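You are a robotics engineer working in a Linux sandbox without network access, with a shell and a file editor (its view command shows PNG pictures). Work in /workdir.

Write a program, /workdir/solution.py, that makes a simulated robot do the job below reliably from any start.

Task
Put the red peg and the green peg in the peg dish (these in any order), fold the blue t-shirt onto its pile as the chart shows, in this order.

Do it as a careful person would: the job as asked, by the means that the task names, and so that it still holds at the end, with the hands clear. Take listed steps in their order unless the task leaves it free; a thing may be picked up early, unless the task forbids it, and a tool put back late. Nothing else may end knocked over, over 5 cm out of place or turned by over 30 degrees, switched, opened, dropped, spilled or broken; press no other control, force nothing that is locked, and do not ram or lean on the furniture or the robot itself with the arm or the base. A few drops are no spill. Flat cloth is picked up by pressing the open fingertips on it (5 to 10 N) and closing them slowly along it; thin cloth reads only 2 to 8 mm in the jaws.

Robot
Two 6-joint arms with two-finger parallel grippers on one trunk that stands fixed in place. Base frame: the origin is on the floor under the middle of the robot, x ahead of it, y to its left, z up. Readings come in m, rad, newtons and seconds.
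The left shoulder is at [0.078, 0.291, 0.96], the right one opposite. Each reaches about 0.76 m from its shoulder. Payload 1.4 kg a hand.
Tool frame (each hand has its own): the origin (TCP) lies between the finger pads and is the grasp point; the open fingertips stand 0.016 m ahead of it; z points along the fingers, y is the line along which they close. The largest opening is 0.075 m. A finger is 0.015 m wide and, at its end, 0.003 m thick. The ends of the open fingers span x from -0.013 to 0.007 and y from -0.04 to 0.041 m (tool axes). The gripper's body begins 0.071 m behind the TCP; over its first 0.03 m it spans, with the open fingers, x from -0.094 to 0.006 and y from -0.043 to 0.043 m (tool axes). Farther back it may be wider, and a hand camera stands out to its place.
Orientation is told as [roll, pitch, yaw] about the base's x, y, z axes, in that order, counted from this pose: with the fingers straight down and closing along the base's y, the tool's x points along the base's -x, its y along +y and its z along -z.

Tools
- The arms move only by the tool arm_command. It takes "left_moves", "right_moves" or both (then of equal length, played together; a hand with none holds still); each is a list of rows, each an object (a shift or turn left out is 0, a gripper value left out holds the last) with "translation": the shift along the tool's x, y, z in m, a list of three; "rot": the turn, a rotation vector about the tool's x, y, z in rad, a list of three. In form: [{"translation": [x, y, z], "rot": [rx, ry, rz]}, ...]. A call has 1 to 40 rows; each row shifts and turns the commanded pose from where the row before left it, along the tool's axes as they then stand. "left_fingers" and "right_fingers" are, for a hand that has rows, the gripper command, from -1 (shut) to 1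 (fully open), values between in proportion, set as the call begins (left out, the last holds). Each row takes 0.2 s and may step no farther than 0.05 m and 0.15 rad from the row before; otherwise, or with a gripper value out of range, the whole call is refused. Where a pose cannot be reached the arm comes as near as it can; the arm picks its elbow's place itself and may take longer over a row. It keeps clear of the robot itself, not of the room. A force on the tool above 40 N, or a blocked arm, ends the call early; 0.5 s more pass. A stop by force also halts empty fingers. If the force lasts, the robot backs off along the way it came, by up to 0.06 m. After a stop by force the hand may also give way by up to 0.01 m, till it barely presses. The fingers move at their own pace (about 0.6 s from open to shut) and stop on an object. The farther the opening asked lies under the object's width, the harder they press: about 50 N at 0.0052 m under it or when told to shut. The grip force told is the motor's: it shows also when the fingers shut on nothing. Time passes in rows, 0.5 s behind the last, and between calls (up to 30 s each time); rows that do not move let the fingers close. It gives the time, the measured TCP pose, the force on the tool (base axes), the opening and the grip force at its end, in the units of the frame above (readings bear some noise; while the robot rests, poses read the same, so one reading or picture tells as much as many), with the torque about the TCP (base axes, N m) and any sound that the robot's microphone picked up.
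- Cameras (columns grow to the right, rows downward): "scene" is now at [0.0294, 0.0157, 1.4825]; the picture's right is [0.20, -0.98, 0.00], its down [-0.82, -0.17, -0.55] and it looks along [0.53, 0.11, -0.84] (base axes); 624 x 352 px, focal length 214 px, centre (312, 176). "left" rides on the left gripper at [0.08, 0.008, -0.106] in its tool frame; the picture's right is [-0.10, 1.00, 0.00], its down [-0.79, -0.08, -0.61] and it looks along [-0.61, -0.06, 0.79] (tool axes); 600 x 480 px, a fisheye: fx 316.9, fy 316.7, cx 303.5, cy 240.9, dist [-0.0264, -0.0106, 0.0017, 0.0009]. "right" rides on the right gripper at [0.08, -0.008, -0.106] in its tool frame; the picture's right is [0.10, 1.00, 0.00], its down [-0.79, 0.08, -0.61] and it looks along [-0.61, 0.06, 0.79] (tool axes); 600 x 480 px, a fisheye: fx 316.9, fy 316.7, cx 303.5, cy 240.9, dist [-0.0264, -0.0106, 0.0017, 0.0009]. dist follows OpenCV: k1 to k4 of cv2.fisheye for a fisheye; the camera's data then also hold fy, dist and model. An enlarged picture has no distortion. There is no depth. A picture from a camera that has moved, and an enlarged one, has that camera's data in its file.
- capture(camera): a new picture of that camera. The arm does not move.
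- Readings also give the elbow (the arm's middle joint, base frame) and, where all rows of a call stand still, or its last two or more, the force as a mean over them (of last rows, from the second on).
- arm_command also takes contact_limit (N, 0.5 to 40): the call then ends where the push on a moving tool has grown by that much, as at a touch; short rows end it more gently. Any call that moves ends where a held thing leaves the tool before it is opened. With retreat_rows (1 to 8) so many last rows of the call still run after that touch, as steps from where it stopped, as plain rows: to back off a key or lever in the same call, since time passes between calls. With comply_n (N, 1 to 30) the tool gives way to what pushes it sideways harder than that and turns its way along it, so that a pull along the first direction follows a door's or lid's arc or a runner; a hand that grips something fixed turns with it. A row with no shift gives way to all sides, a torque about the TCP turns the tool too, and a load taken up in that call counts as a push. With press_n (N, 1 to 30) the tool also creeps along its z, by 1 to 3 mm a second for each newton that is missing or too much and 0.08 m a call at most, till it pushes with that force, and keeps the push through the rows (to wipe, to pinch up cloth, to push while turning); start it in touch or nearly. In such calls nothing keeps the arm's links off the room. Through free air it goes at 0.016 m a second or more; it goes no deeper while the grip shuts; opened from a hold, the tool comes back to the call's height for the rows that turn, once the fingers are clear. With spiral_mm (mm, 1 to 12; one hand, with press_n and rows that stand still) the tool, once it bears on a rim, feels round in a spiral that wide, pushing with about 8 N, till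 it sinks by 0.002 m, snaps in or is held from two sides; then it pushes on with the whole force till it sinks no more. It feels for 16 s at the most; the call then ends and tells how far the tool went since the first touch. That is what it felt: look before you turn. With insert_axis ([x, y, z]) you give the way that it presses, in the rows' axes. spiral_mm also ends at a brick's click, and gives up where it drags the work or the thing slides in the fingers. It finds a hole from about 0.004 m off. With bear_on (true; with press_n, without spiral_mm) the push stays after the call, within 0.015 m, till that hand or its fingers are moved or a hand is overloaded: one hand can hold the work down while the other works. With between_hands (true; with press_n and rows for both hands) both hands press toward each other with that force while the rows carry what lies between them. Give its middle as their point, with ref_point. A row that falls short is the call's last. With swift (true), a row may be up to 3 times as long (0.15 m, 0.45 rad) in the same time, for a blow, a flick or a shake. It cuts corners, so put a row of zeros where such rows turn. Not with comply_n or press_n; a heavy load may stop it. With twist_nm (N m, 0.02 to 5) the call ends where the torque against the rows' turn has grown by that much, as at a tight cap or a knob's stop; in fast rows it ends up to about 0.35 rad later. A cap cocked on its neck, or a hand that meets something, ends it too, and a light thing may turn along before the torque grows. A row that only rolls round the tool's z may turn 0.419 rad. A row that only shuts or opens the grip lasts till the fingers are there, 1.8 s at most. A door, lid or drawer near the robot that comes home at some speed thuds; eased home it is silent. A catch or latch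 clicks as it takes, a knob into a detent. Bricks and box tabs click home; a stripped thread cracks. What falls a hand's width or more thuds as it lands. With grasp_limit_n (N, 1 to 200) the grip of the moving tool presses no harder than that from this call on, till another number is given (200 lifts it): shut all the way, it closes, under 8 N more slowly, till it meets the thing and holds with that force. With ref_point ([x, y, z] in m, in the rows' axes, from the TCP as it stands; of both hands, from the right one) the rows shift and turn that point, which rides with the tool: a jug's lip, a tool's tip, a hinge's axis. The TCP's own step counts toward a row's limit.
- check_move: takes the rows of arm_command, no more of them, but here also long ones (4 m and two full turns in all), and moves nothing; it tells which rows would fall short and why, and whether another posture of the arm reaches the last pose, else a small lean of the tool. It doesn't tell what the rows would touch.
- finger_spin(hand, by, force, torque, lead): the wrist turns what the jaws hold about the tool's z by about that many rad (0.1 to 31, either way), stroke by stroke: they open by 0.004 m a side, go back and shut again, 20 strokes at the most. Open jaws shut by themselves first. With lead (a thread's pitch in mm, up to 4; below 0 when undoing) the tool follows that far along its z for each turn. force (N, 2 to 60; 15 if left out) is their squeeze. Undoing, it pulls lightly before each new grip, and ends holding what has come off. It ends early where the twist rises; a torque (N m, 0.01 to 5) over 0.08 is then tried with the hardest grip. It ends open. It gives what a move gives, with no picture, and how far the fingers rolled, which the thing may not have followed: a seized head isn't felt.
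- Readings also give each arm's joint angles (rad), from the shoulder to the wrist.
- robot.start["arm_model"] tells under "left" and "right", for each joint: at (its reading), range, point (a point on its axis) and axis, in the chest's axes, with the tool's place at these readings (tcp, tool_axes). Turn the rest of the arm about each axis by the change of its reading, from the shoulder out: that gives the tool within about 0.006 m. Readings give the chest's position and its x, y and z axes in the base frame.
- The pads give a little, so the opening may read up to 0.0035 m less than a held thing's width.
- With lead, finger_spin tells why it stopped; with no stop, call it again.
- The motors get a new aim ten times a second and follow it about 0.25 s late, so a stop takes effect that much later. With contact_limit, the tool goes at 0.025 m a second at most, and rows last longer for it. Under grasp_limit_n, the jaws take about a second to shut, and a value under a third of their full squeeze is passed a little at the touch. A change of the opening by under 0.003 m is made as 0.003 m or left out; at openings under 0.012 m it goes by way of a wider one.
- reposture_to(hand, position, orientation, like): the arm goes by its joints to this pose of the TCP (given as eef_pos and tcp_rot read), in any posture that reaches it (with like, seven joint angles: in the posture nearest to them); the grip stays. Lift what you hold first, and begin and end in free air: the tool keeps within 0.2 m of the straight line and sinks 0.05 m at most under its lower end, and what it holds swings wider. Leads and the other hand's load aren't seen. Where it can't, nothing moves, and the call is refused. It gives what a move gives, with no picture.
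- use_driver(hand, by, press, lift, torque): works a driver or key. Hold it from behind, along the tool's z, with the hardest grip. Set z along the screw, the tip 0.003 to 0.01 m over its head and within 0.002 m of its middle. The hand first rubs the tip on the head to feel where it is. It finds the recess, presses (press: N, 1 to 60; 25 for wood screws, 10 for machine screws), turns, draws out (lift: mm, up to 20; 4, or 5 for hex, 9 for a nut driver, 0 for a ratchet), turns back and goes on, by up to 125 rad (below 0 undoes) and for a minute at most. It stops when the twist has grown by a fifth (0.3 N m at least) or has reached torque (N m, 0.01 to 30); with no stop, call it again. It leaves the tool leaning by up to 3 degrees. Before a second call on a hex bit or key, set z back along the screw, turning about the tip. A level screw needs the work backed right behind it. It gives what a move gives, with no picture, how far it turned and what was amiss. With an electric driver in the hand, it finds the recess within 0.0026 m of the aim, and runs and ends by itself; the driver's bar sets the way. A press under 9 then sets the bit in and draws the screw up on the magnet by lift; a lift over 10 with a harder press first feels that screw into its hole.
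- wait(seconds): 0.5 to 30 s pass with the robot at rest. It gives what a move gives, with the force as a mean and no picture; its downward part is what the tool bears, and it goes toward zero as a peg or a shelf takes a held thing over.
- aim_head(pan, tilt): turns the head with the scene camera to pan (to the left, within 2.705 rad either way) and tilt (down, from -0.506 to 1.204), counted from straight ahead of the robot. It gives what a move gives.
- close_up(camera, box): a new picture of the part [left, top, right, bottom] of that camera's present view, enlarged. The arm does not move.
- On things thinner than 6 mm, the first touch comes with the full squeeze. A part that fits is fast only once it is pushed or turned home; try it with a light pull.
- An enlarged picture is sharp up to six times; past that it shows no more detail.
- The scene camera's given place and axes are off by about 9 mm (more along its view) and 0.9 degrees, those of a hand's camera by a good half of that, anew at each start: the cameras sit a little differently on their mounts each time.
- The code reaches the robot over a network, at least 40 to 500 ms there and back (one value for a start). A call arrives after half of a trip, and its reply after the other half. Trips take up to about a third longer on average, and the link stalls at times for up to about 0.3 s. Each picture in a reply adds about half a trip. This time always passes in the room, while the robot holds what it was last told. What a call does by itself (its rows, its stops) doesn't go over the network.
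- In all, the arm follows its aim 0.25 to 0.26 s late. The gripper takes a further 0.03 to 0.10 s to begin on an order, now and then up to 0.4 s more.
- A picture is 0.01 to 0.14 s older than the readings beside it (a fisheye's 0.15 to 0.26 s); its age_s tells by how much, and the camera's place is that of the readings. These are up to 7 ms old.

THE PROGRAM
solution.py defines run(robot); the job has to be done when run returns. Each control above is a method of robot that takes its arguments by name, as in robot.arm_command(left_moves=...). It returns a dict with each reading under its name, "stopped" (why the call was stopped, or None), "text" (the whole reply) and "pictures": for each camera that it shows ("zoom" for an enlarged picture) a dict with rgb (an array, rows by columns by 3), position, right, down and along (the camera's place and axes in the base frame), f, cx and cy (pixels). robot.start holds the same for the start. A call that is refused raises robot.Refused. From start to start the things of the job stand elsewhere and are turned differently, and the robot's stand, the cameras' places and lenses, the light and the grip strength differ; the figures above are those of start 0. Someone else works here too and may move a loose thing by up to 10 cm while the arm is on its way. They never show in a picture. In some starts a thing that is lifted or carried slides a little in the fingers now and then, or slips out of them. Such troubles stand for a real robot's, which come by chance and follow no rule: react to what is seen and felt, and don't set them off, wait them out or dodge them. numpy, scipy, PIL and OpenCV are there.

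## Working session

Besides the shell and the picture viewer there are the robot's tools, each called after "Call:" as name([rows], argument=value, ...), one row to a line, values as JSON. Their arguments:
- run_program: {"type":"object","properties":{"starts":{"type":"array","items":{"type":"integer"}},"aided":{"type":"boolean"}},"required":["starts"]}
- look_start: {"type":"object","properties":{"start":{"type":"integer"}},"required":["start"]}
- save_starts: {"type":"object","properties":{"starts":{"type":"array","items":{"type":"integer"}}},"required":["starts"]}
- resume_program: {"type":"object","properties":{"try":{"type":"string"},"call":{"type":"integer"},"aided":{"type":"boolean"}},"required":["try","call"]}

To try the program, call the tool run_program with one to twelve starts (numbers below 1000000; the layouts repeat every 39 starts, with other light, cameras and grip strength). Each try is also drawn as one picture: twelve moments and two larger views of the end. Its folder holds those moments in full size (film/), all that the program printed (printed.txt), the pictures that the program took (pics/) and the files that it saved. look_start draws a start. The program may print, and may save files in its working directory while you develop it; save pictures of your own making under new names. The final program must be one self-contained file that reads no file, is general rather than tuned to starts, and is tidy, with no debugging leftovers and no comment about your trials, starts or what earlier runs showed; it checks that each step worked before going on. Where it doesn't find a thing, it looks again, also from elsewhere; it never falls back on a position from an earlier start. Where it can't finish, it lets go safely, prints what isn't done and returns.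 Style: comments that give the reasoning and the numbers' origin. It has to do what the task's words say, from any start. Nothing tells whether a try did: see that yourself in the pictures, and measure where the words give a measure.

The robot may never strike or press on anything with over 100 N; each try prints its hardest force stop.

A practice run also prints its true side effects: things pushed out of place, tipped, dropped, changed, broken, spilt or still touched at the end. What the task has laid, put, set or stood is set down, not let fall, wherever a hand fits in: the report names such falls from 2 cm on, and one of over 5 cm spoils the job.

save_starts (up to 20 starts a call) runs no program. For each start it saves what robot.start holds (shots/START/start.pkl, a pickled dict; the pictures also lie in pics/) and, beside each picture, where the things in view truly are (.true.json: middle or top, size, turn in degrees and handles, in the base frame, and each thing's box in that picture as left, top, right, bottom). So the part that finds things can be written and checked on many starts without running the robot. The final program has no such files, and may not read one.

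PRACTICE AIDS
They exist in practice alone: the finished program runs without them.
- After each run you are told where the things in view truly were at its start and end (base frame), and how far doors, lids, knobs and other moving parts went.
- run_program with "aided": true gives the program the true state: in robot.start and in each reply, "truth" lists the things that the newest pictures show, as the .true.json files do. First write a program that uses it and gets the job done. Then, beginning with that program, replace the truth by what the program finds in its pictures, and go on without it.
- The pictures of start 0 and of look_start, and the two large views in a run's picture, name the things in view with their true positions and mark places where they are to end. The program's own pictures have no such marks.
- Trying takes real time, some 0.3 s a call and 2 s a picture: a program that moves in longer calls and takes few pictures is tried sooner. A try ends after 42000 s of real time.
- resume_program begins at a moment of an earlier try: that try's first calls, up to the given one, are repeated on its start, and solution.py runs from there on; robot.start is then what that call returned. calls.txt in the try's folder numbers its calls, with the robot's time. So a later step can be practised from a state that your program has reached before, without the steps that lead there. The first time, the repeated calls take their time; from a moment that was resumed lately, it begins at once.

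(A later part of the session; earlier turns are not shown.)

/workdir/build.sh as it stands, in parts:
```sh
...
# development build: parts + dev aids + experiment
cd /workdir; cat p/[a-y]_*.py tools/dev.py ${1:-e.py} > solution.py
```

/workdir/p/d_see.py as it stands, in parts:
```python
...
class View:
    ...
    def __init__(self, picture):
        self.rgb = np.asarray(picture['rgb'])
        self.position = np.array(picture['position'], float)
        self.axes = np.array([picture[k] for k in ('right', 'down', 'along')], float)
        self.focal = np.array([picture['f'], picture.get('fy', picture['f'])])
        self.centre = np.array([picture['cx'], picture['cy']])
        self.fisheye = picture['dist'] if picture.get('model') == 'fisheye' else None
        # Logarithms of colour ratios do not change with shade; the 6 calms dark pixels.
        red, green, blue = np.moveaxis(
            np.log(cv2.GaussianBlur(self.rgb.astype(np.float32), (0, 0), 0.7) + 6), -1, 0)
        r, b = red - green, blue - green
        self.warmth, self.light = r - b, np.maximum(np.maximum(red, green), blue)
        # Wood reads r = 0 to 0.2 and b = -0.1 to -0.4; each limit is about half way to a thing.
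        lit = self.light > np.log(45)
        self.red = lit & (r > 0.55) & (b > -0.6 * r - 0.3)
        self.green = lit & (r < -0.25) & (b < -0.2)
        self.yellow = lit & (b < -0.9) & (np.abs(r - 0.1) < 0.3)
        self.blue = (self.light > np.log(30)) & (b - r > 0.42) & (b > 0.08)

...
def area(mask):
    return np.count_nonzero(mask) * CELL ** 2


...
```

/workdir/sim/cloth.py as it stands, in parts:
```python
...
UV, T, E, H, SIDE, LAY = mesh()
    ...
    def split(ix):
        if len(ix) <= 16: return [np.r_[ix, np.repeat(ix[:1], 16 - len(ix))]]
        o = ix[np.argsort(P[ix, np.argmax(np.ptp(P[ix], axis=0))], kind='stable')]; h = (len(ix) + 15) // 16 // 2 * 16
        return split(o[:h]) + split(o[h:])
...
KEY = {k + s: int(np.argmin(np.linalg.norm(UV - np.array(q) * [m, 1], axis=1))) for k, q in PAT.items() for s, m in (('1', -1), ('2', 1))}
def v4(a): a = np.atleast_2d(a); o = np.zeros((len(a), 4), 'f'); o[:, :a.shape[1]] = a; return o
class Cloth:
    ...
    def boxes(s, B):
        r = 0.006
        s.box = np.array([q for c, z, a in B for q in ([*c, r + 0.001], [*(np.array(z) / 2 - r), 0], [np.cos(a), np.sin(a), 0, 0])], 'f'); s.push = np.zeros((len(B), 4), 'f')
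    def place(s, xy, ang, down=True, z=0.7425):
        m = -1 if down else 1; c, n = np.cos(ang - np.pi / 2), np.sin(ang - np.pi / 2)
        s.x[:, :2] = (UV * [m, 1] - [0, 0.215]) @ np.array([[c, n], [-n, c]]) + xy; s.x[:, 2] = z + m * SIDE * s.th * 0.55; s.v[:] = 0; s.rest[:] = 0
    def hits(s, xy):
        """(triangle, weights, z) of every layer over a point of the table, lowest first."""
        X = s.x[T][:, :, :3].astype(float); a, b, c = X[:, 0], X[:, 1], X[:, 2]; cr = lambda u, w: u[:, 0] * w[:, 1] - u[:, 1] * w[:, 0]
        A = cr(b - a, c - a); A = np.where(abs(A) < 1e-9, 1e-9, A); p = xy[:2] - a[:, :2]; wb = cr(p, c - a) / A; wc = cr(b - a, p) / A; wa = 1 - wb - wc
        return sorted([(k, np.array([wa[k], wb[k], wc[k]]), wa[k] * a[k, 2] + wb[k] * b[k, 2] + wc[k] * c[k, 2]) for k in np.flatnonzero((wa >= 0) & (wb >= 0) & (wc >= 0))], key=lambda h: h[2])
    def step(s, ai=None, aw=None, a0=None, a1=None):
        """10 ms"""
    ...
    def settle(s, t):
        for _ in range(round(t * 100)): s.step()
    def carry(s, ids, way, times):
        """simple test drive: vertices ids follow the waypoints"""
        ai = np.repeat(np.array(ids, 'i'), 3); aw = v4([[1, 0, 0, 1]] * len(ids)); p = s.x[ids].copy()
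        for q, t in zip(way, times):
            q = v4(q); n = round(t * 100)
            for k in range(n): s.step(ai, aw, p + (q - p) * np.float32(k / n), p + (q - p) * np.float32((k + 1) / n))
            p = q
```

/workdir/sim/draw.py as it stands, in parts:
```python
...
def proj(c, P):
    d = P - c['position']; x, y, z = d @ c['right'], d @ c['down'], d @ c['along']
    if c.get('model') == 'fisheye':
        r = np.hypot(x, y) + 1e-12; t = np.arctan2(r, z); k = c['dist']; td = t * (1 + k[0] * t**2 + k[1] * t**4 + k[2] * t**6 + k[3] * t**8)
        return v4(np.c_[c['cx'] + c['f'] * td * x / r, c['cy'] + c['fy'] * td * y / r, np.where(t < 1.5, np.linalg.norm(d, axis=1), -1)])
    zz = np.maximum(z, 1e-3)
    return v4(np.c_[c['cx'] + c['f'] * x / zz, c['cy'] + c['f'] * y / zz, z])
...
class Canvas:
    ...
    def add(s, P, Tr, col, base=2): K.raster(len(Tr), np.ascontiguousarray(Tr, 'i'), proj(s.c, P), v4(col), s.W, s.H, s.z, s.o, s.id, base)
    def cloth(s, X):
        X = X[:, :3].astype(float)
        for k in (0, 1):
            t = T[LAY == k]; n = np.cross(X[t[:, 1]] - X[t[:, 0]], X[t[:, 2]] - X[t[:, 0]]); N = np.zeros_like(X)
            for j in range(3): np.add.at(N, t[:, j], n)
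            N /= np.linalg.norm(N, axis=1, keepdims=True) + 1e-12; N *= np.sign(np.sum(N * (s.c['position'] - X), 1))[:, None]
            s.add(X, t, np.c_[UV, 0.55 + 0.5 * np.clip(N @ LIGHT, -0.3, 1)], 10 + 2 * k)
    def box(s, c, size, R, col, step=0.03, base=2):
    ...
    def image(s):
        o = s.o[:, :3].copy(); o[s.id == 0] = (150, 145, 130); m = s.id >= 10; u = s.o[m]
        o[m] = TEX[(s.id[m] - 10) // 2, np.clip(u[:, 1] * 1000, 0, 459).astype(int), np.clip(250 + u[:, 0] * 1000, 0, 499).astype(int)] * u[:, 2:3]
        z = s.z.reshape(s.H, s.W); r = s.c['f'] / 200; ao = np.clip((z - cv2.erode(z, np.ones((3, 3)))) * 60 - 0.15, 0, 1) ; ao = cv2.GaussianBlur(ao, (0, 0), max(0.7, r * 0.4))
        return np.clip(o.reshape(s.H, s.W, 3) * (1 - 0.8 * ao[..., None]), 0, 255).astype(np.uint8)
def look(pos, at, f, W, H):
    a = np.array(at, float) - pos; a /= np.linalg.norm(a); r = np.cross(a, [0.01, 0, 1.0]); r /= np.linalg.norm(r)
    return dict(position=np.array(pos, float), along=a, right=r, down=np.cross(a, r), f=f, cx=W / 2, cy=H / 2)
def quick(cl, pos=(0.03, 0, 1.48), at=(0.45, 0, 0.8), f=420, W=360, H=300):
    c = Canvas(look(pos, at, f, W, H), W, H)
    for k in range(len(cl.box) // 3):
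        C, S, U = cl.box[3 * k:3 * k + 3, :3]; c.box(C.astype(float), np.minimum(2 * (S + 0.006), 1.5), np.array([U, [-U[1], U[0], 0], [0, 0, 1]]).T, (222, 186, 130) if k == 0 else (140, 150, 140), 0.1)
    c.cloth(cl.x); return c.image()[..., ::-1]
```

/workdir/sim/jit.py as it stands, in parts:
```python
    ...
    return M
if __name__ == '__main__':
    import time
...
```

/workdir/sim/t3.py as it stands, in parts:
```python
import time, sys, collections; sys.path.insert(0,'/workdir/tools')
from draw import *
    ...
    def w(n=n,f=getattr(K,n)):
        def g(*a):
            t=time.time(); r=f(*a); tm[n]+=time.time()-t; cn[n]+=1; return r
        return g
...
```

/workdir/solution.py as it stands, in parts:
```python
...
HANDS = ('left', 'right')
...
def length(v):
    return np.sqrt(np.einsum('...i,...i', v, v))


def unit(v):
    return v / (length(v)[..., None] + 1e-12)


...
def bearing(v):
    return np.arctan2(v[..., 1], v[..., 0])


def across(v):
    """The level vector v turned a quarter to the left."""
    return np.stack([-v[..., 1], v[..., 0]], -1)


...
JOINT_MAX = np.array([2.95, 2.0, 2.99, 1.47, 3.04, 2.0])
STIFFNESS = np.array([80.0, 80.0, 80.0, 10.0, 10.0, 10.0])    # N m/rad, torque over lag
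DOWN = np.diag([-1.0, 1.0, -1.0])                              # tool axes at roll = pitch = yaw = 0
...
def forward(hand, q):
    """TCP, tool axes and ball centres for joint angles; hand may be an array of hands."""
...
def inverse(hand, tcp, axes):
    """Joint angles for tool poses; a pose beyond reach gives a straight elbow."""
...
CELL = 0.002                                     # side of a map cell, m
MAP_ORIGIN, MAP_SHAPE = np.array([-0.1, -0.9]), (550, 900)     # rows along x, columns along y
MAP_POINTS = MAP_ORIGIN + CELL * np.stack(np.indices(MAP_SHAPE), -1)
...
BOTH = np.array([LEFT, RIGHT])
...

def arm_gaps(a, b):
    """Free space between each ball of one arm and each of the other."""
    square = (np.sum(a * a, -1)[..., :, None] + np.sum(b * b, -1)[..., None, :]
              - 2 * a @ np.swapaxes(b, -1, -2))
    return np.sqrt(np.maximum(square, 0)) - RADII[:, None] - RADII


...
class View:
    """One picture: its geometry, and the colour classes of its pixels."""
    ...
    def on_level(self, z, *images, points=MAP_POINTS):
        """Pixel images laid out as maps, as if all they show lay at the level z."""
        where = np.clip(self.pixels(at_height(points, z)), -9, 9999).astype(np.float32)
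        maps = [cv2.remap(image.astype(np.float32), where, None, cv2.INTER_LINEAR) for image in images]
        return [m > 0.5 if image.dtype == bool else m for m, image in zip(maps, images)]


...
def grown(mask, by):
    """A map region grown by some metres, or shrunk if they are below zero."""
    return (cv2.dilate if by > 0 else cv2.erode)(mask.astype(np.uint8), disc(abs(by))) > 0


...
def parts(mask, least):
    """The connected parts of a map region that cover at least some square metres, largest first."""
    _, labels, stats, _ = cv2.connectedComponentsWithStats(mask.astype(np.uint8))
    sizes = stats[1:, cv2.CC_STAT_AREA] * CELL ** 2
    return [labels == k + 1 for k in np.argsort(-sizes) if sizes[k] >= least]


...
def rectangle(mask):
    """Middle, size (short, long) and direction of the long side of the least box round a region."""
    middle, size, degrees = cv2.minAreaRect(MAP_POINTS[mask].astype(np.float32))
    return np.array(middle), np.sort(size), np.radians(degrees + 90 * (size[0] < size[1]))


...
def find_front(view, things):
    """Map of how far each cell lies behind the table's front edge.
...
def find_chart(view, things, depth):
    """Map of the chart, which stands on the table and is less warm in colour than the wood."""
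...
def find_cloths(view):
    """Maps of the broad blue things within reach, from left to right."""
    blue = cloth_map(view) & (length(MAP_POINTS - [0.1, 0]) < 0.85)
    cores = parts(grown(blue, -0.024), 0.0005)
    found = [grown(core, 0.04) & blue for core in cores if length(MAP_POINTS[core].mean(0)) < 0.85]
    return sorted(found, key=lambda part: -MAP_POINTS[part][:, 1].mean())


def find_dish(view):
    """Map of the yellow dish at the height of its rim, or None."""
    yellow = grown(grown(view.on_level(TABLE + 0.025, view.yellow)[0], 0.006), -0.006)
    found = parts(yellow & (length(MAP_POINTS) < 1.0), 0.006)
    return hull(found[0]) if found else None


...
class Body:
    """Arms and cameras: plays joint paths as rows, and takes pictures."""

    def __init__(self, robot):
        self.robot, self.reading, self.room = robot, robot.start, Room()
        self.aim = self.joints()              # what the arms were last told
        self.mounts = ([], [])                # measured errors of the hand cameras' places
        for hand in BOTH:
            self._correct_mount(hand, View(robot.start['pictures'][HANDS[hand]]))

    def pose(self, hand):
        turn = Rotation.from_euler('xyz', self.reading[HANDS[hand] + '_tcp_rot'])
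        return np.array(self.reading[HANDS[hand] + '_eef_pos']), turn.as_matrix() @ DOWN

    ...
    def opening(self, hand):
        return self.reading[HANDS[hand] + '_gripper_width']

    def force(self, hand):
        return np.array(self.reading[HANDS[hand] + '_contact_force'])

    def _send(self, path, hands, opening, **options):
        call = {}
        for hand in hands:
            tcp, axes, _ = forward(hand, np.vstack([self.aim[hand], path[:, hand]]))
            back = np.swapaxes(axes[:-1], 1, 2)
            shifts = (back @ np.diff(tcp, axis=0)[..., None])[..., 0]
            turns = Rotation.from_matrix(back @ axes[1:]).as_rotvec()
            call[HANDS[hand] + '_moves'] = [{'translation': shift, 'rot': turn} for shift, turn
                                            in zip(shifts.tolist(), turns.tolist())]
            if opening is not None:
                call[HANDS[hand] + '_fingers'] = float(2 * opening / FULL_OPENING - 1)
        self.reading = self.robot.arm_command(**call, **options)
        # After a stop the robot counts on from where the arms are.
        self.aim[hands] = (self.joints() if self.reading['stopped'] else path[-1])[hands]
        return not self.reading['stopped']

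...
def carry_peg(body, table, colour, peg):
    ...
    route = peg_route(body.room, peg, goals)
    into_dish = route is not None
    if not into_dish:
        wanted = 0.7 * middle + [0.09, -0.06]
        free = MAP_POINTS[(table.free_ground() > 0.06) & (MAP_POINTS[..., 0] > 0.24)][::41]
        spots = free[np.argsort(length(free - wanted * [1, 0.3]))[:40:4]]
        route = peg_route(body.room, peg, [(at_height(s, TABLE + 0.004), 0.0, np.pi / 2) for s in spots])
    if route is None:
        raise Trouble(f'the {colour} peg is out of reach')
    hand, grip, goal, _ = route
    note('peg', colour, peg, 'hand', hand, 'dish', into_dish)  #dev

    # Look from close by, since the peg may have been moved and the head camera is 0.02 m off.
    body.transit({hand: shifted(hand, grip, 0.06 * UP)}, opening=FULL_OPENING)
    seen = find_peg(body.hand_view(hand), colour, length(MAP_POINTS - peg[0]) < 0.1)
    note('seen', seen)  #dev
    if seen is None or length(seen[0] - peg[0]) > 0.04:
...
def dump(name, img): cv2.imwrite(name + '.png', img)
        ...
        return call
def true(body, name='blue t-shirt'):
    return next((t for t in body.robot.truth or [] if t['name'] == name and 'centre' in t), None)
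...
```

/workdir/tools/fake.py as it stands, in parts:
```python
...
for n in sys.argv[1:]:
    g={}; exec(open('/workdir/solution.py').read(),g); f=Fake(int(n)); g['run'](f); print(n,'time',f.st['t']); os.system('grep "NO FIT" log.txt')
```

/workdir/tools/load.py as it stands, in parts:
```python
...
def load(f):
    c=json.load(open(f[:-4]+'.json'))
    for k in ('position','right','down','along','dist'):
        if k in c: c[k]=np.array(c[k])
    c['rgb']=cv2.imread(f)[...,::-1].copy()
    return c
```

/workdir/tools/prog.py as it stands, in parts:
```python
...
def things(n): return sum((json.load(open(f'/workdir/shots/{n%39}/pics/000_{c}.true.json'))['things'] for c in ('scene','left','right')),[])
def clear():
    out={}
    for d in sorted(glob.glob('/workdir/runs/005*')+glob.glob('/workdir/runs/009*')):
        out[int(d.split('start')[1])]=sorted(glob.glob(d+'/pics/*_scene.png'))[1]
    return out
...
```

```bash
cd /workdir && cat > sim/emu.py <<'E'
# local stand-in for the robot: soft arms, pegs, cloth, simple pictures
import numpy as np, cv2, json, os, sys, pickle, time
sys.path[:0] = ['/workdir/sim', '/workdir/tools']
from draw import *
import cloth, prog
from scipy.spatial.transform import Rotation as Rot
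G = {}; prog.use(G, 'b'); forward, inverse, HANDS, DOWN, BOTH, STIFF = (G[k] for k in ('forward', 'inverse', 'HANDS', 'DOWN', 'BOTH', 'STIFFNESS'))
QLO = np.array([-2.583, -1.536, 0.035, -1.536, 0.035, -2.059]); QHI = np.array([3.019, 2.059, 3.054, 1.536, 3.107, 2.059])
def Rz(a): return Rot.from_euler('z', a).as_matrix()
LAYOUTS = pickle.load(open('/workdir/sim/layouts.pkl', 'rb')) if os.path.exists('/workdir/sim/layouts.pkl') else {}
class Emu:
    class Refused(Exception): pass
    def __init__(s, n, out=None, shirt='heap', live=True, **cp):
        s.L = L = pickle.loads(pickle.dumps(LAYOUTS[n % 39])); s.rg = rg = np.random.default_rng(n); s.out = out; s.n = 0; s.t = 0.0; s.live = live; s.awake = 0.0; s.wake = 0; s.notes = []
        s.st0 = pickle.load(open(f'/workdir/shots/{n % 39}/start.pkl', 'rb'))
        s.cmd = [(np.array(s.st0[h + '_eef_pos']), Rot.from_euler('xyz', s.st0[h + '_tcp_rot']).as_matrix() @ DOWN) for h in HANDS]
        s.qc = np.array([inverse(h, *s.cmd[h]) for h in BOTH]); s.q = s.qc.copy(); s.qf = s.qc.copy(); s.ql = s.qc.copy()
        s.off = rg.normal(size=(2, 6)) * [0.005, 0.006, 0.008, 0.025, 0.025, 0.03]; s.sag = rg.normal(size=(2, 6, 6)) * 0.003
        s.lo = -np.array([5, 11, 18, 5, 9, 7]) * 1e-3 * rg.uniform(0.6, 1.3, (2, 6)); s.hi = np.array([4, 17, 7, 14, 6, 7]) * 1e-3 * rg.uniform(0.6, 1.3, (2, 6))
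        s.w = np.full(2, 0.075); s.wc = s.w.copy(); s.F = np.zeros((2, 3)); s.hold = [None, None]; s.pan, s.tilt = s.st0['head pan, tilt']
        s.cerr = {c: (rg.normal(size=3) * (0.0055 if c == 'scene' else 0.003), Rot.from_rotvec(rg.normal(size=3) * (0.009 if c == 'scene' else 0.005)).as_matrix()) for c in ('scene', 'left', 'right')}
        s.pegs = [[np.r_[p[:2], 0.748], Rz(p[2])] for p in L['pegs']]
        s.cl = Cloth(**cp); s.setboxes(); c = L['heap']
        if isinstance(shirt, str):
            X = np.load('/workdir/sim/heap.npy'); s.cl.x[:, :3] = X @ Rz(c[2]).T + [c[0], c[1], 0]
        elif isinstance(shirt, tuple): s.cl.place(np.array(shirt[:2]), shirt[2], *shirt[3:]); s.cl.settle(0.2)
        s.start = s.reply(); s.start['pictures'] = {c: s.picture(c) for c in ('scene', 'left', 'right')}; s.start['truth'] = s.truth()
    def setboxes(s):
        L = s.L; a, d = L['front']; u = np.array([np.cos(a), np.sin(a), 0]); s.table = (u * (d + 0.39) + [0, 0, 0.72], (0.78, 1.7, 0.04), a)
        s.pile = (np.r_[L['pile'][:2], 0.761], (0.189, 0.229, 0.042), L['pile'][2]); c = L['chart']; s.chart = (np.r_[np.array(c[:2]) + 0.05 * np.array([np.cos(c[2]), np.sin(c[2])]), 0.87], (0.02, 0.42, 0.26), c[2])
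        s.cl.boxes([s.table, s.pile, (np.r_[L['dish'][:2], 0.755], (0.13, 0.12, 0.03), L['dish'][2]), s.chart, ((-0.1, 0, 0.885), (0.514, 0.82, 0.02), 0)])
    def true(s, q=None):
        q = s.q if q is None else q; return forward(BOTH, q + s.off + np.einsum('hij,hj->hi', s.sag, q - [0, .6, 1.6, .7, 1.57, 0]))
    def truth(s):
        X = s.cl.x[:, :3].astype(float)
        return [dict(name='blue t-shirt', centre=X.mean(0).round(3).tolist(), top_z=round(X[:, 2].max(), 3), own_corners=[X[KEY[k]].round(3).tolist() for k in ('H1', 'H2', 'S2', 'S1')], neck=((X[KEY['N1']] + X[KEY['N2']]) / 2).round(3).tolist())]
    def reply(s, stopped=None):
        p, R, _ = forward(BOTH, s.q); r = dict(t=round(s.t, 1), stopped=stopped, text=stopped or '', pictures={}); s.n += 1
        for h, k in enumerate(HANDS):
            r[k + '_eef_pos'] = p[h].round(4).tolist(); r[k + '_tcp_rot'] = Rot.from_matrix(R[h] @ DOWN.T).as_euler('xyz').round(3).tolist()
            r[k + '_contact_force'] = (s.F[h] + s.rg.normal(size=3) * 1.5).round(1).tolist(); r[k + '_gripper_width'] = round(float(s.w[h]), 4)
        return r
    def inside(s, box, p, m=0.0): return np.all(abs(Rz(box[2]).T @ (p - box[0]))[:2] < np.array(box[1][:2]) / 2 + m)
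    def floor(s, p): return 0.782 if s.inside(s.pile, p) else 0.74 if s.inside(s.table, p) else 0.0
    def say(s, m):
        if not s.notes or s.notes[-1][1] != m: s.notes.append((round(s.t, 1), m))
    def tick(s):
        dt = 0.05; s.t += dt; old = s.true(); s.ql += (s.qc - s.ql) * 0.3; s.qf = np.clip(s.qf, s.ql - s.hi, s.ql - s.lo); q = s.qf.copy(); s.F[:] = 0
        p, R, B = s.true(q); tip = p + 0.016 * R[..., 2]
        for h in BOTH:
            pen = s.floor(tip[h]) + 0.001 + 0.007 * abs(R[h, 2, 0]) - tip[h, 2]
            if pen > 0:
                z = forward(h, q[h] + 1e-4 * np.vstack([np.zeros(6), np.eye(6)]))[0][:, 2]; J = (z[1:] - z[0]) / 1e-4; f = pen / (J @ (J / STIFF)); q[h] += f * J / STIFF; s.F[h, 2] = f
                if s.floor(tip[h]) > 0.75 and f > 3: s.say('pressed on the pile')
            if B[h, 2:, 2].min() - 0.018 < 0.738: s.say('body on the table')
            for b in B[h, :3]:
                if s.inside(s.chart, b, 0.01) and b[2] < 1.0: s.say('hit the chart')
        s.q = q; p, R, B = s.true(); w0 = s.w.copy(); A = []
        if G2['arm_gaps'](B[0], B[1]).min() < -0.004: s.say('arms meet')
        for h in BOTH:
            tip = p[h] + 0.016 * R[h, :, 2]; H = s.hold[h]
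            if H is None and s.wc[h] < 0.005 and s.w[h] > 0.012: H = s.hold[h] = s.grab(h, p[h], R[h])
            s.w[h] += np.clip(max(s.wc[h], H['w'] if H else 0) - s.w[h], -0.125 * dt, 0.125 * dt)
            if H and s.wc[h] > 0.005 and s.w[h] > H['w'] + 0.004:
                if 'peg' in H:
                    g = s.pegs[H['peg']]; s.say(f'peg let go {1000 * (g[0][2] - 0.748):.0f} mm up'); g[0][2] = 0.75; g[1] = Rz(np.arctan2(g[1][1, 0], g[1][0, 0]))
                s.hold[h] = H = None
            if H and 'peg' in H: s.pegs[H['peg']] = [p[h] + R[h] @ H['p'], R[h] @ H['R']]
            if H and 'ai' in H:
                f = lambda w: np.clip((H['w0'] - w) / (H['w0'] - H['w']), 0, 1); loc = lambda k: H['a'] + (H['b'] - H['a']) * [k, k, np.sqrt(max(0, 1 - (1 - k) ** 2))]
                A.append((H['ai'], H['aw'], old[0][h] + loc(f(w0[h])) @ old[1][h].T, p[h] + loc(f(s.w[h])) @ R[h].T))
        if A: s.wake = 12
        if s.wake and s.live:
            s.awake += dt
            if A:
                ai, aw, a0, a1 = (np.concatenate([a[k] for a in A]) for k in range(4)); a0, a1 = v4(a0), v4(a1); ai = np.ascontiguousarray(ai.ravel(), 'i'); aw = v4(aw)
                for k in range(5): s.cl.step(ai, aw, a0 + (a1 - a0) * np.float32(k / 5), a0 + (a1 - a0) * np.float32((k + 1) / 5))
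            else: s.cl.settle(dt)
            s.wake -= 1 if s.cl.vmax < 0.05 else 0.3; s.wake = max(s.wake, 0)
            if len(A) == 2:
                uv = [UV[a[0]].mean((0, 1)) for a in A]; d = np.linalg.norm(p[0] + 0.012 * R[0, :, 2] - p[1] - 0.012 * R[1, :, 2]); over = d - (np.linalg.norm(uv[0] - uv[1]) - 0.02)
                if over > 0: u = (p[1] - p[0]) / d; s.F[0] += u * over * 250; s.F[1] -= u * over * 250
                if over > 0.05: s.say('overstretched')
        if s.out and s.wake and round(s.t * 20) % 20 == 0 and os.environ.get('FILM'): cv2.imwrite(f'{s.out}/film_{s.t:05.0f}.png', s.render(look(np.array([1.1, -0.5, 1.35]), (0.38, 0, 0.85), 480, 480, 360), 480, 360, chart=False)[..., ::-1])
    def grab(s, h, p, R):
        for k, (c, Q) in enumerate(s.pegs):
            d = R.T @ (c - p)
            if abs(d[1]) < s.w[h] / 2 - 0.004 and abs(d[0]) < 0.035 and -0.02 < d[2] < 0.02:
                d[1] = 0; return dict(peg=k, p=d, R=R.T @ Q, w=0.016)
        tip = p + 0.016 * R[:, 2]; w = s.w[h]; us = np.linspace(-0.5, 0.5, 9) * w
        if tip[2] > s.floor(tip) + 0.012: return None
        on = [u for u in us if s.cl.hits(tip + u * R[:, 1])]
        if len(on) < 3 or s.F[h, 2] < 1.5: s.say('pinch missed'); return None
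        ai, aw, a, b, nl = [], [], [], [], []; span = on[-1] - on[0]
        for f in (-1, -0.45, 0.45, 1):
            for dx in (-0.004, 0.004):
                o = tip + ((on[0] + on[-1]) / 2 + f * span * 0.48) * R[:, 1] + dx * R[:, 0]; hit = s.cl.hits(o); nl.append(len(hit))
                for j, (t, wt, z) in enumerate(hit):
                    ai.append(T[t]); aw.append([*wt, 0.35]); a.append(R.T @ (np.r_[o[:2], z] - p)); b.append([dx, np.sign(f) * (j + 0.55) * s.cl.th, 0.016 - 0.003 - (1 - abs(f)) * span / 2])
        return dict(ai=np.array(ai), aw=np.array(aw), a=np.array(a), b=np.array(b), w0=w, w=min(0.0016 * np.mean(nl), 0.011))
    def arm_command(s, **kw):
        k = 3 if kw.get('swift') else 1; n = max(len(kw.get(h + '_moves', [])) for h in HANDS); assert 1 <= n <= 40; s.idle(0.2)
        for h, name in enumerate(HANDS):
            if name + '_fingers' in kw: assert -1 <= kw[name + '_fingers'] <= 1; s.wc[h] = (kw[name + '_fingers'] + 1) * 0.0375
        for i in range(n):
            q0 = s.qc.copy(); q1 = q0.copy()
            for h, name in enumerate(HANDS):
                if name + '_moves' not in kw: continue
                r = kw[name + '_moves'][i]; assert np.linalg.norm(r['translation']) <= 0.05 * k and np.linalg.norm(r['rot']) <= 0.15 * k, r
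                p, R = s.cmd[h]; s.cmd[h] = (p + R @ r['translation'], R @ Rot.from_rotvec(r['rot']).as_matrix()); q1[h] = np.clip(inverse(h, *s.cmd[h]), QLO, QHI)
                e = forward(h, q1[h])
                if np.linalg.norm(e[0] - s.cmd[h][0]) > 0.002 or abs(e[1] - s.cmd[h][1]).max() > 0.02: s.say('out of reach')
            for j in range(4): s.qc = q0 + (q1 - q0) * (j + 1) / 4; s.tick()
        s.idle(0.5)
        while n == 1 and any(abs(max(s.wc[h], s.hold[h]['w'] if s.hold[h] else 0) - s.w[h]) > 1e-4 for h in BOTH): s.tick()
        return s.reply()
    def idle(s, t):
        for _ in range(round(t * 20)): s.tick()
    def wait(s, seconds): s.idle(seconds); return s.reply()
    def aim_head(s, pan, tilt): s.pan, s.tilt = pan, tilt; s.idle(1); return s.reply()
    def reposture_to(s, hand, position, orientation, like=None):
        h = HANDS.index(hand); s.cmd[h] = (np.array(position), Rot.from_euler('xyz', orientation).as_matrix() @ DOWN); s.qc[h] = inverse(h, *s.cmd[h]); s.idle(2); return s.reply()
    def render(s, c, W, H, chart=True):
        cv = Canvas(c, W, H); L = s.L; I = np.eye(3)
        cv.box(s.table[0], s.table[1], Rz(s.table[2]), (222, 190, 150), 0.04); cv.box(s.pile[0], s.pile[1], Rz(s.pile[2]), None, 0.02, 10)
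        if chart:
            R = Rz(s.chart[2]) @ Rot.from_euler('y', 0.35).as_matrix(); cv.box(s.chart[0], (0.003, 0.42, 0.275), R, (400, 400, 400))
            for k in range(9): cv.box(s.chart[0] + R @ [-0.003, 0, 0.026 * (k - 4)], (0.002, 0.36, 0.003), R, (150, 150, 150))
        d = np.r_[L['dish'][:2], 0.742]; R = Rz(L['dish'][2]); Y = (215, 195, 35); cv.box(d, (0.13, 0.12, 0.004), R, Y)
        for g in (-1, 1): cv.box(d + R @ [0.063 * g, 0, 0.013], (0.004, 0.12, 0.03), R, Y); cv.box(d + R @ [0, 0.058 * g, 0.013], (0.13, 0.004, 0.03), R, Y)
        for (p, R), col in zip(s.pegs, [(170, 30, 25), (40, 130, 35)]): cv.box(p, (0.072, 0.017, 0.016), R, col)
        D = (42, 42, 44); cv.box(np.array([-0.1, 0, 0.885]), (0.514, 0.82, 0.02), I, D); P, RR, B = s.true()
        for h in BOTH:
            p, R = P[h], RR[h]; cv.box(p + R @ [-0.044, 0, -0.086], (0.1, 0.09, 0.03), R, D, 0.015); cv.box(p + R @ [-0.044, 0, -0.15], (0.06, 0.06, 0.1), R, D, 0.02)
            for g in (-1, 1):
                y = s.w[h] / 2; V = np.array([[x, g * (y + dy), z] for z, xs, t in ((0.016, (-0.005, 0.005), 0.003), (-0.071, (-0.06, 0.005), 0.035)) for x in xs for dy in (0, t)])
                cv.add(p + V @ R.T, np.array([[0, 1, 3], [0, 3, 2], [0, 1, 5], [0, 5, 4], [2, 3, 7], [2, 7, 6], [0, 2, 6], [0, 6, 4], [1, 3, 7], [1, 7, 5]]), np.tile(D, (8, 1)))
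            for a, b, col in ((G['WAIST'][h], B[h, -5], (235, 235, 235)), (B[h, -5], B[h, -1], (235, 235, 235)), (B[h, -1], B[h, 10], D)):
                u = (b - a) / np.linalg.norm(b - a); v = np.cross(u, [0.01, 0.02, 1]); v /= np.linalg.norm(v); cv.box((a + b) / 2, (np.linalg.norm(b - a) + 0.04, 0.07, 0.07), np.array([u, v, np.cross(u, v)]).T, col)
        cv.cloth(s.cl.x); return cv.image()
    def picture(s, cam, box=None):
        if cam == 'scene':
            a = np.array([np.cos(s.pan) * np.cos(s.tilt), np.sin(s.pan) * np.cos(s.tilt), -np.sin(s.tilt)]); r = np.array([np.sin(s.pan), -np.cos(s.pan), 0]); W, H = 624, 352
            c = dict(position=np.array([0.03, 0.0, 1.482]), along=a, right=r, down=np.cross(a, r), f=s.st0['pictures']['scene']['f'], cx=312., cy=176.); t = dict(c)
            if box is not None:
                k = min(W / (box[2] - box[0]), H / (box[3] - box[1])); c.update(f=c['f'] * k, cx=(c['cx'] - (box[0] + box[2]) / 2) * k + W / 2, cy=(c['cy'] - (box[1] + box[3]) / 2) * k + H / 2); t = dict(c)
            t['position'] = c['position'] + s.cerr[cam][0]
            for k in ('along', 'right', 'down'): t[k] = s.cerr[cam][1] @ c[k]
        else:
            h = HANDS.index(cam); c0 = s.st0['pictures'][cam]; W, H = 600, 480; c = {k: v for k, v in c0.items() if k != 'rgb'}; t = dict(c)
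            p0, R0 = np.array(s.st0[cam + '_eef_pos']), Rot.from_euler('xyz', s.st0[cam + '_tcp_rot']).as_matrix() @ DOWN
            for o, (p, R, _), e in ((c, forward(BOTH, s.q), (0, np.eye(3))), (t, s.true(), s.cerr[cam])):
                o['position'] = p[h] + R[h] @ (R0.T @ (c0['position'] - p0) + e[0])
                for k in ('along', 'right', 'down'): o[k] = R[h] @ e[1] @ R0.T @ c0[k]
        c['rgb'] = np.clip(cv2.GaussianBlur(s.render(t, W, H), (0, 0), 0.6) + s.rg.normal(size=(H, W, 3)) * 2, 0, 255).astype(np.uint8)
        if s.out: cv2.imwrite(f"{s.out}/{s.n:03d}_{cam if box is None else 'zoom'}.png", c['rgb'][..., ::-1])
        return c
    def capture(s, camera): s.idle(0.3); r = s.reply(); r['pictures'] = {camera: s.picture(camera)}; r['truth'] = s.truth(); return r
    def close_up(s, camera, box): s.idle(0.3); r = s.reply(); r['pictures'] = {'zoom': s.picture(camera, box)}; r['truth'] = s.truth(); return r
G2 = {}; prog.use(G2, 'c')
if __name__ == '__main__':
    src = open(os.environ.get('SOL', '/workdir/solution.py')).read()
    for n in map(int, sys.argv[1:]):
        out = f'/tmp/emu/{n}'; os.system(f'rm -rf {out}; mkdir -p {out}'); os.chdir(out); t = time.time()
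        e = Emu(n, out, **eval(os.environ.get('EMU', '{}'))); g = {'EMU': e}; exec(compile(src, 'solution.py', 'exec'), g); g['run'](e); e.idle(1); e.capture('scene')
        log = open('log.txt').read() if os.path.exists('log.txt') else ''
        print(n, f't={e.t:.0f} awake {e.awake:.0f} calls {e.n} real {time.time() - t:.0f}', e.notes, 'pegs', [int(1000 * np.linalg.norm(p[0][:2] - e.L['dish'][:2])) for p in e.pegs], log[log.index('Traceback'):][-int(os.environ.get('TB', 400)):] if 'Traceback' in log else '', flush=True)
E
cat > tools/mklay.py <<'E'
import sys,pickle,os; sys.path.insert(0,'/workdir/tools'); from prog import *; use(globals(),'d')
out={}; F=clear()
for d in sorted(glob.glob('/workdir/runs/01[0-3]_*')):
    g=sorted(glob.glob(d+'/pics/*_scene.png'))
    if len(g)>1: F.setdefault(int(d.split('start')[1])%39,g[1])
for n,f in F.items():
    v=View(load(f)); cl=find_cloths(v); dish=find_dish(v); th=np.any(cl+[dish],0); depth=find_front(v,th); chart=find_chart(v,th,depth)
    g=np.array([depth[1,0]-depth[0,0],depth[0,1]-depth[0,0]])/CELL; L=dict(front=(bearing(g),MAP_ORIGIN@g-depth[0,0]))
    T=[t for t in things(n) if 'centre' in t]
    for p in glob.glob(f'/workdir/runs/*_start{n}/truth.pkl'): T+=[t for t in pickle.load(open(p,'rb')) or [] if 'centre' in t]
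    get=lambda name:next(([*t['centre'][:2],np.radians(t['yaw'])] for t in T if t['name']==name),None)
    L['dish']=get('peg dish') or [*rectangle(dish)[0],rectangle(dish)[2]]; L['pile']=get('folded blue t-shirt') or [0.17,-0.65,np.radians(-140)]
    t=next(t for t in T if t['name']=='blue t-shirt'); L['heap']=[*t['centre'][:2],bearing(np.array(t['neck'])-t['centre'])]
    L['pegs']=[]
    for c in ('red','green'):
        m=v.on_level(0.748,getattr(v,c))[0]&(depth>0)&(length(MAP_POINTS)<0.72); p=parts(grown(grown(m,0.006),-0.006),0.0002)[0]; r=rectangle(p); L['pegs'].append([*r[0],r[2]])
    h=cv2.convexHull(MAP_POINTS[chart].astype('f')); h=cv2.approxPolyDP(h,0.02,True)[:,0]; e=np.roll(h,-1,0)-h; m=h+e/2; k=np.argmin(m@g+(length(e)<0.25)); nn=unit(across(e[k])); nn*=np.sign(nn@g); L['chart']=[*m[k],bearing(nn)]
    out[n]=L
    if len(sys.argv)>1: print(n,{k:np.round(a,2).tolist() for k,a in L.items()})
pickle.dump(out,open('/workdir/sim/layouts.pkl','wb')); print(sorted(out))
E
python tools/mklay.py; cat sim/t3.py
```

```text
import time, sys, collections; sys.path.insert(0,'/workdir/tools')
from draw import *
tm=collections.Counter(); cn=collections.Counter()
for n in ('detect','tangles','normals','sides','forces','substeps'):
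    def w(n=n,f=getattr(K,n)):
        def g(*a):
            t=time.time(); r=f(*a); tm[n]+=time.time()-t; cn[n]+=1; return r
        return g
    setattr(K,n,staticmethod(w()))
c=Cloth(); c.place((0.45,0),0.0); t=time.time()
c.carry([KEY['H1']],[[.45,0,1.3],[.45,0,1.3],[.45,.3,.78]],[2.5,.5,2.]); print(time.time()-t,c.m,c.cnt,c.flips); print({k:(round(v,2),cn[k]) for k,v in tm.items()})Traceback (most recent call last):
  File "/workdir/tools/mklay.py", line 16, in <module>
    m=v.on_level(0.748,getattr(v,c))[0]&(depth>0)&(length(MAP_POINTS)<0.72); p=parts(grown(grown(m,0.006),-0.006),0.0002)[0]; r=rectangle(p); L['pegs'].append([*r[0],r[2]])
                                                                               ~~~~~~~~~~~~~~~~~~~~~~~~~~~~~~~~~~~~~~~~~~^^^
IndexError: list index out of range
```

```bash
cd /workdir && cat > /tmp/t.py <<'E'
import sys,time; sys.path.insert(0,'/workdir/tools'); from prog import *; use(globals(),'d')
for n,f in clear().items():
    v=View(load(f)); s=f'{n}'
    for c in ('red','green'):
        m=v.on_level(0.748,getattr(v,c))[0]&(length(MAP_POINTS)<0.75)
        s+=f' | {c} '+str([(round(area(p)*1e4,1),rectangle(p)[1].round(3).tolist()) for p in parts(grown(grown(m,0.006),-0.006),0.00005)])
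    print(s)
E
python /tmp/t.py
```

```text
0 | red [(np.float64(8.1), [0.016, 0.054])] | green [(np.float64(7.4), [0.016, 0.054])]
12 | red [(np.float64(9.2), [0.019, 0.057])] | green [(np.float64(6.7), [0.015, 0.056])]
16 | red [(np.float64(12.7), [0.021, 0.065])] | green [(np.float64(9.8), [0.018, 0.062])]
17 | red [(np.float64(12.9), [0.02, 0.07])] | green [(np.float64(10.1), [0.018, 0.062])]
21 | red [(np.float64(11.7), [0.021, 0.066])] | green [(np.float64(2.2), [0.008, 0.024])]
22 | red [(np.float64(6.3), [0.014, 0.049])] | green [(np.float64(12.2), [0.02, 0.069])]
23 | red [(np.float64(12.4), [0.021, 0.068])] | green [(np.float64(7.3), [0.015, 0.054])]
29 | red [(np.float64(9.2), [0.017, 0.065])] | green [(np.float64(11.7), [0.02, 0.067])]
3 | red [(np.float64(14.8), [0.023, 0.07]), (np.float64(0.5), [0.004, 0.01])] | green [(np.float64(9.6), [0.017, 0.062])]
33 | red [(np.float64(5.4), [0.012, 0.049])] | green [(np.float64(10.3), [0.018, 0.065])]
36 | red [(np.float64(9.4), [0.019, 0.061]), (np.float64(0.7), [0.004, 0.017]), (np.float64(0.6), [0.004, 0.01])] | green [(np.float64(4.6), [0.011, 0.046])]
8 | red [(np.float64(12.0), [0.02, 0.073]), (np.float64(5.0), [0.016, 0.052])] | green [(np.float64(8.4), [0.016, 0.06])]
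1 | red [(np.float64(11.6), [0.02, 0.063])] | green [(np.float64(9.0), [0.017, 0.06])]
10 | red [(np.float64(1.6), [0.012, 0.019])] | green [(np.float64(7.9), [0.016, 0.056])]
14 | red [(np.float64(11.6), [0.019, 0.071])] | green [(np.float64(10.6), [0.019, 0.063])]
15 | red [(np.float64(11.6), [0.02, 0.072])] | green [(np.float64(10.2), [0.019, 0.059])]
7 | red [(np.float64(11.7), [0.02, 0.066])] | green [(np.float64(10.0), [0.018, 0.061])]
9 | red [(np.float64(12.0), [0.019, 0.077]), (np.float64(1.5), [0.009, 0.021]), (np.float64(1.0), [0.007, 0.021])] | green [(np.float64(5.7), [0.014, 0.049])]
```

```bash
cd /workdir && python - <<'E'
s=open('p/d_see.py').read()
s=s.replace('''        lit = self.light > np.log(45)
        self.red = lit & (r > 0.55) & (b > -0.6 * r - 0.3)
        self.green = lit & (r < -0.25) & (b < -0.2)
''','''        lit = self.light > np.log(30)
        self.red = lit & (r + 0.5 * b > 0.25) & (r > 0.35)
        self.green = lit & (r < -0.12) & (b < -0.2) & (r + b < -0.5)
''').replace("(self.light > np.log(30)) & (b - r","lit & (b - r")
open('p/d_see.py','w').write(s)
E
python /tmp/t.py | sed 's/np.float64//g'; python tools/mklay.py
cat > sim/mkheap.py <<'E'
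import sys; sys.path.insert(0,'/workdir/sim')
from draw import *
ims=[]
for seed in range(4):
    rg=np.random.default_rng(seed); c=Cloth(Lb=0.009); c.place((0.45,0),rg.uniform(0,6)); k=rg.integers(len(UV))
    c.carry([k],[[.45,0,1.2],[.45,0,1.2],[.5,.03,1.0],[.42,.03,.9],[.45,-.03,.79]],[2.,.5,1,.6,.6]); c.settle(1.5)
    X=c.x[:,:3].astype(float); X[:,:2]-=X[:,:2].mean(0); np.save(f'/workdir/sim/heap{seed}.npy',X); print(np.ptp(X,axis=0),c.cnt); ims.append(quick(c))
cv2.imwrite('/workdir/view/a.png',np.hstack(ims))
E
python sim/mkheap.py
```

```text
0 | red [((14.6), [0.021, 0.078]), ((9.5), [0.016, 0.062])] | green [((10.5), [0.02, 0.062])]
12 | red [((11.3), [0.022, 0.058]), ((11.2), [0.021, 0.065])] | green [((9.1), [0.017, 0.061])]
16 | red [((15.6), [0.025, 0.068]), ((6.0), [0.016, 0.053])] | green [((11.4), [0.021, 0.064])]
17 | red [((19.3), [0.02, 0.118]), ((15.0), [0.023, 0.075])] | green [((12.1), [0.022, 0.066])]
21 | red [((23.5), [0.026, 0.12]), ((13.1), [0.023, 0.068]), ((1.7), [0.007, 0.025]), ((0.6), [0.004, 0.01])] | green [((5.4), [0.013, 0.046])]
22 | red [((8.8), [0.016, 0.06])] | green [((13.6), [0.021, 0.069])]
23 | red [((15.1), [0.024, 0.071])] | green [((8.9), [0.018, 0.058])]
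29 | red [((11.6), [0.019, 0.067])] | green [((13.5), [0.022, 0.073])]
3 | red [((17.1), [0.027, 0.073]), ((5.6), [0.012, 0.06])] | green [((11.7), [0.02, 0.066])]
33 | red [((8.2), [0.016, 0.056])] | green [((11.9), [0.02, 0.066])]
36 | red [((12.8), [0.023, 0.064]), ((11.7), [0.02, 0.076])] | green [((7.6), [0.016, 0.056])]
8 | red [((33.8), [0.035, 0.14]), ((13.9), [0.021, 0.072]), ((1.7), [0.008, 0.024])] | green [((10.4), [0.019, 0.064])]
1 | red [((31.8), [0.054, 0.186]), ((13.6), [0.022, 0.062])] | green [((12.1), [0.021, 0.065])]
10 | red [((41.5), [0.024, 0.236]), ((2.1), [0.013, 0.022])] | green [((10.5), [0.02, 0.059])]
14 | red [((15.4), [0.027, 0.1]), ((13.1), [0.021, 0.07])] | green [((13.7), [0.023, 0.068])]
15 | red [((14.0), [0.023, 0.071]), ((0.8), [0.005, 0.014]), ((0.7), [0.006, 0.01])] | green [((13.0), [0.022, 0.067])]
7 | red [((26.5), [0.055, 0.118]), ((14.6), [0.024, 0.067])] | green [((13.5), [0.022, 0.066])]
9 | red [((19.0), [0.023, 0.116]), ((18.9), [0.027, 0.093]), ((13.7), [0.021, 0.079])] | green [((7.9), [0.016, 0.056])]
[0, 1, 3, 7, 8, 9, 10, 12, 14, 15, 16, 17, 21, 22, 23, 29, 33, 36]
[0.18589222 0.17215244 0.11939764] 0
[0.25456506 0.20201193 0.08769149] 0
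[0.21391961 0.19211968 0.13358086] 6
[0.23902807 0.19069687 0.11789668] 0
```

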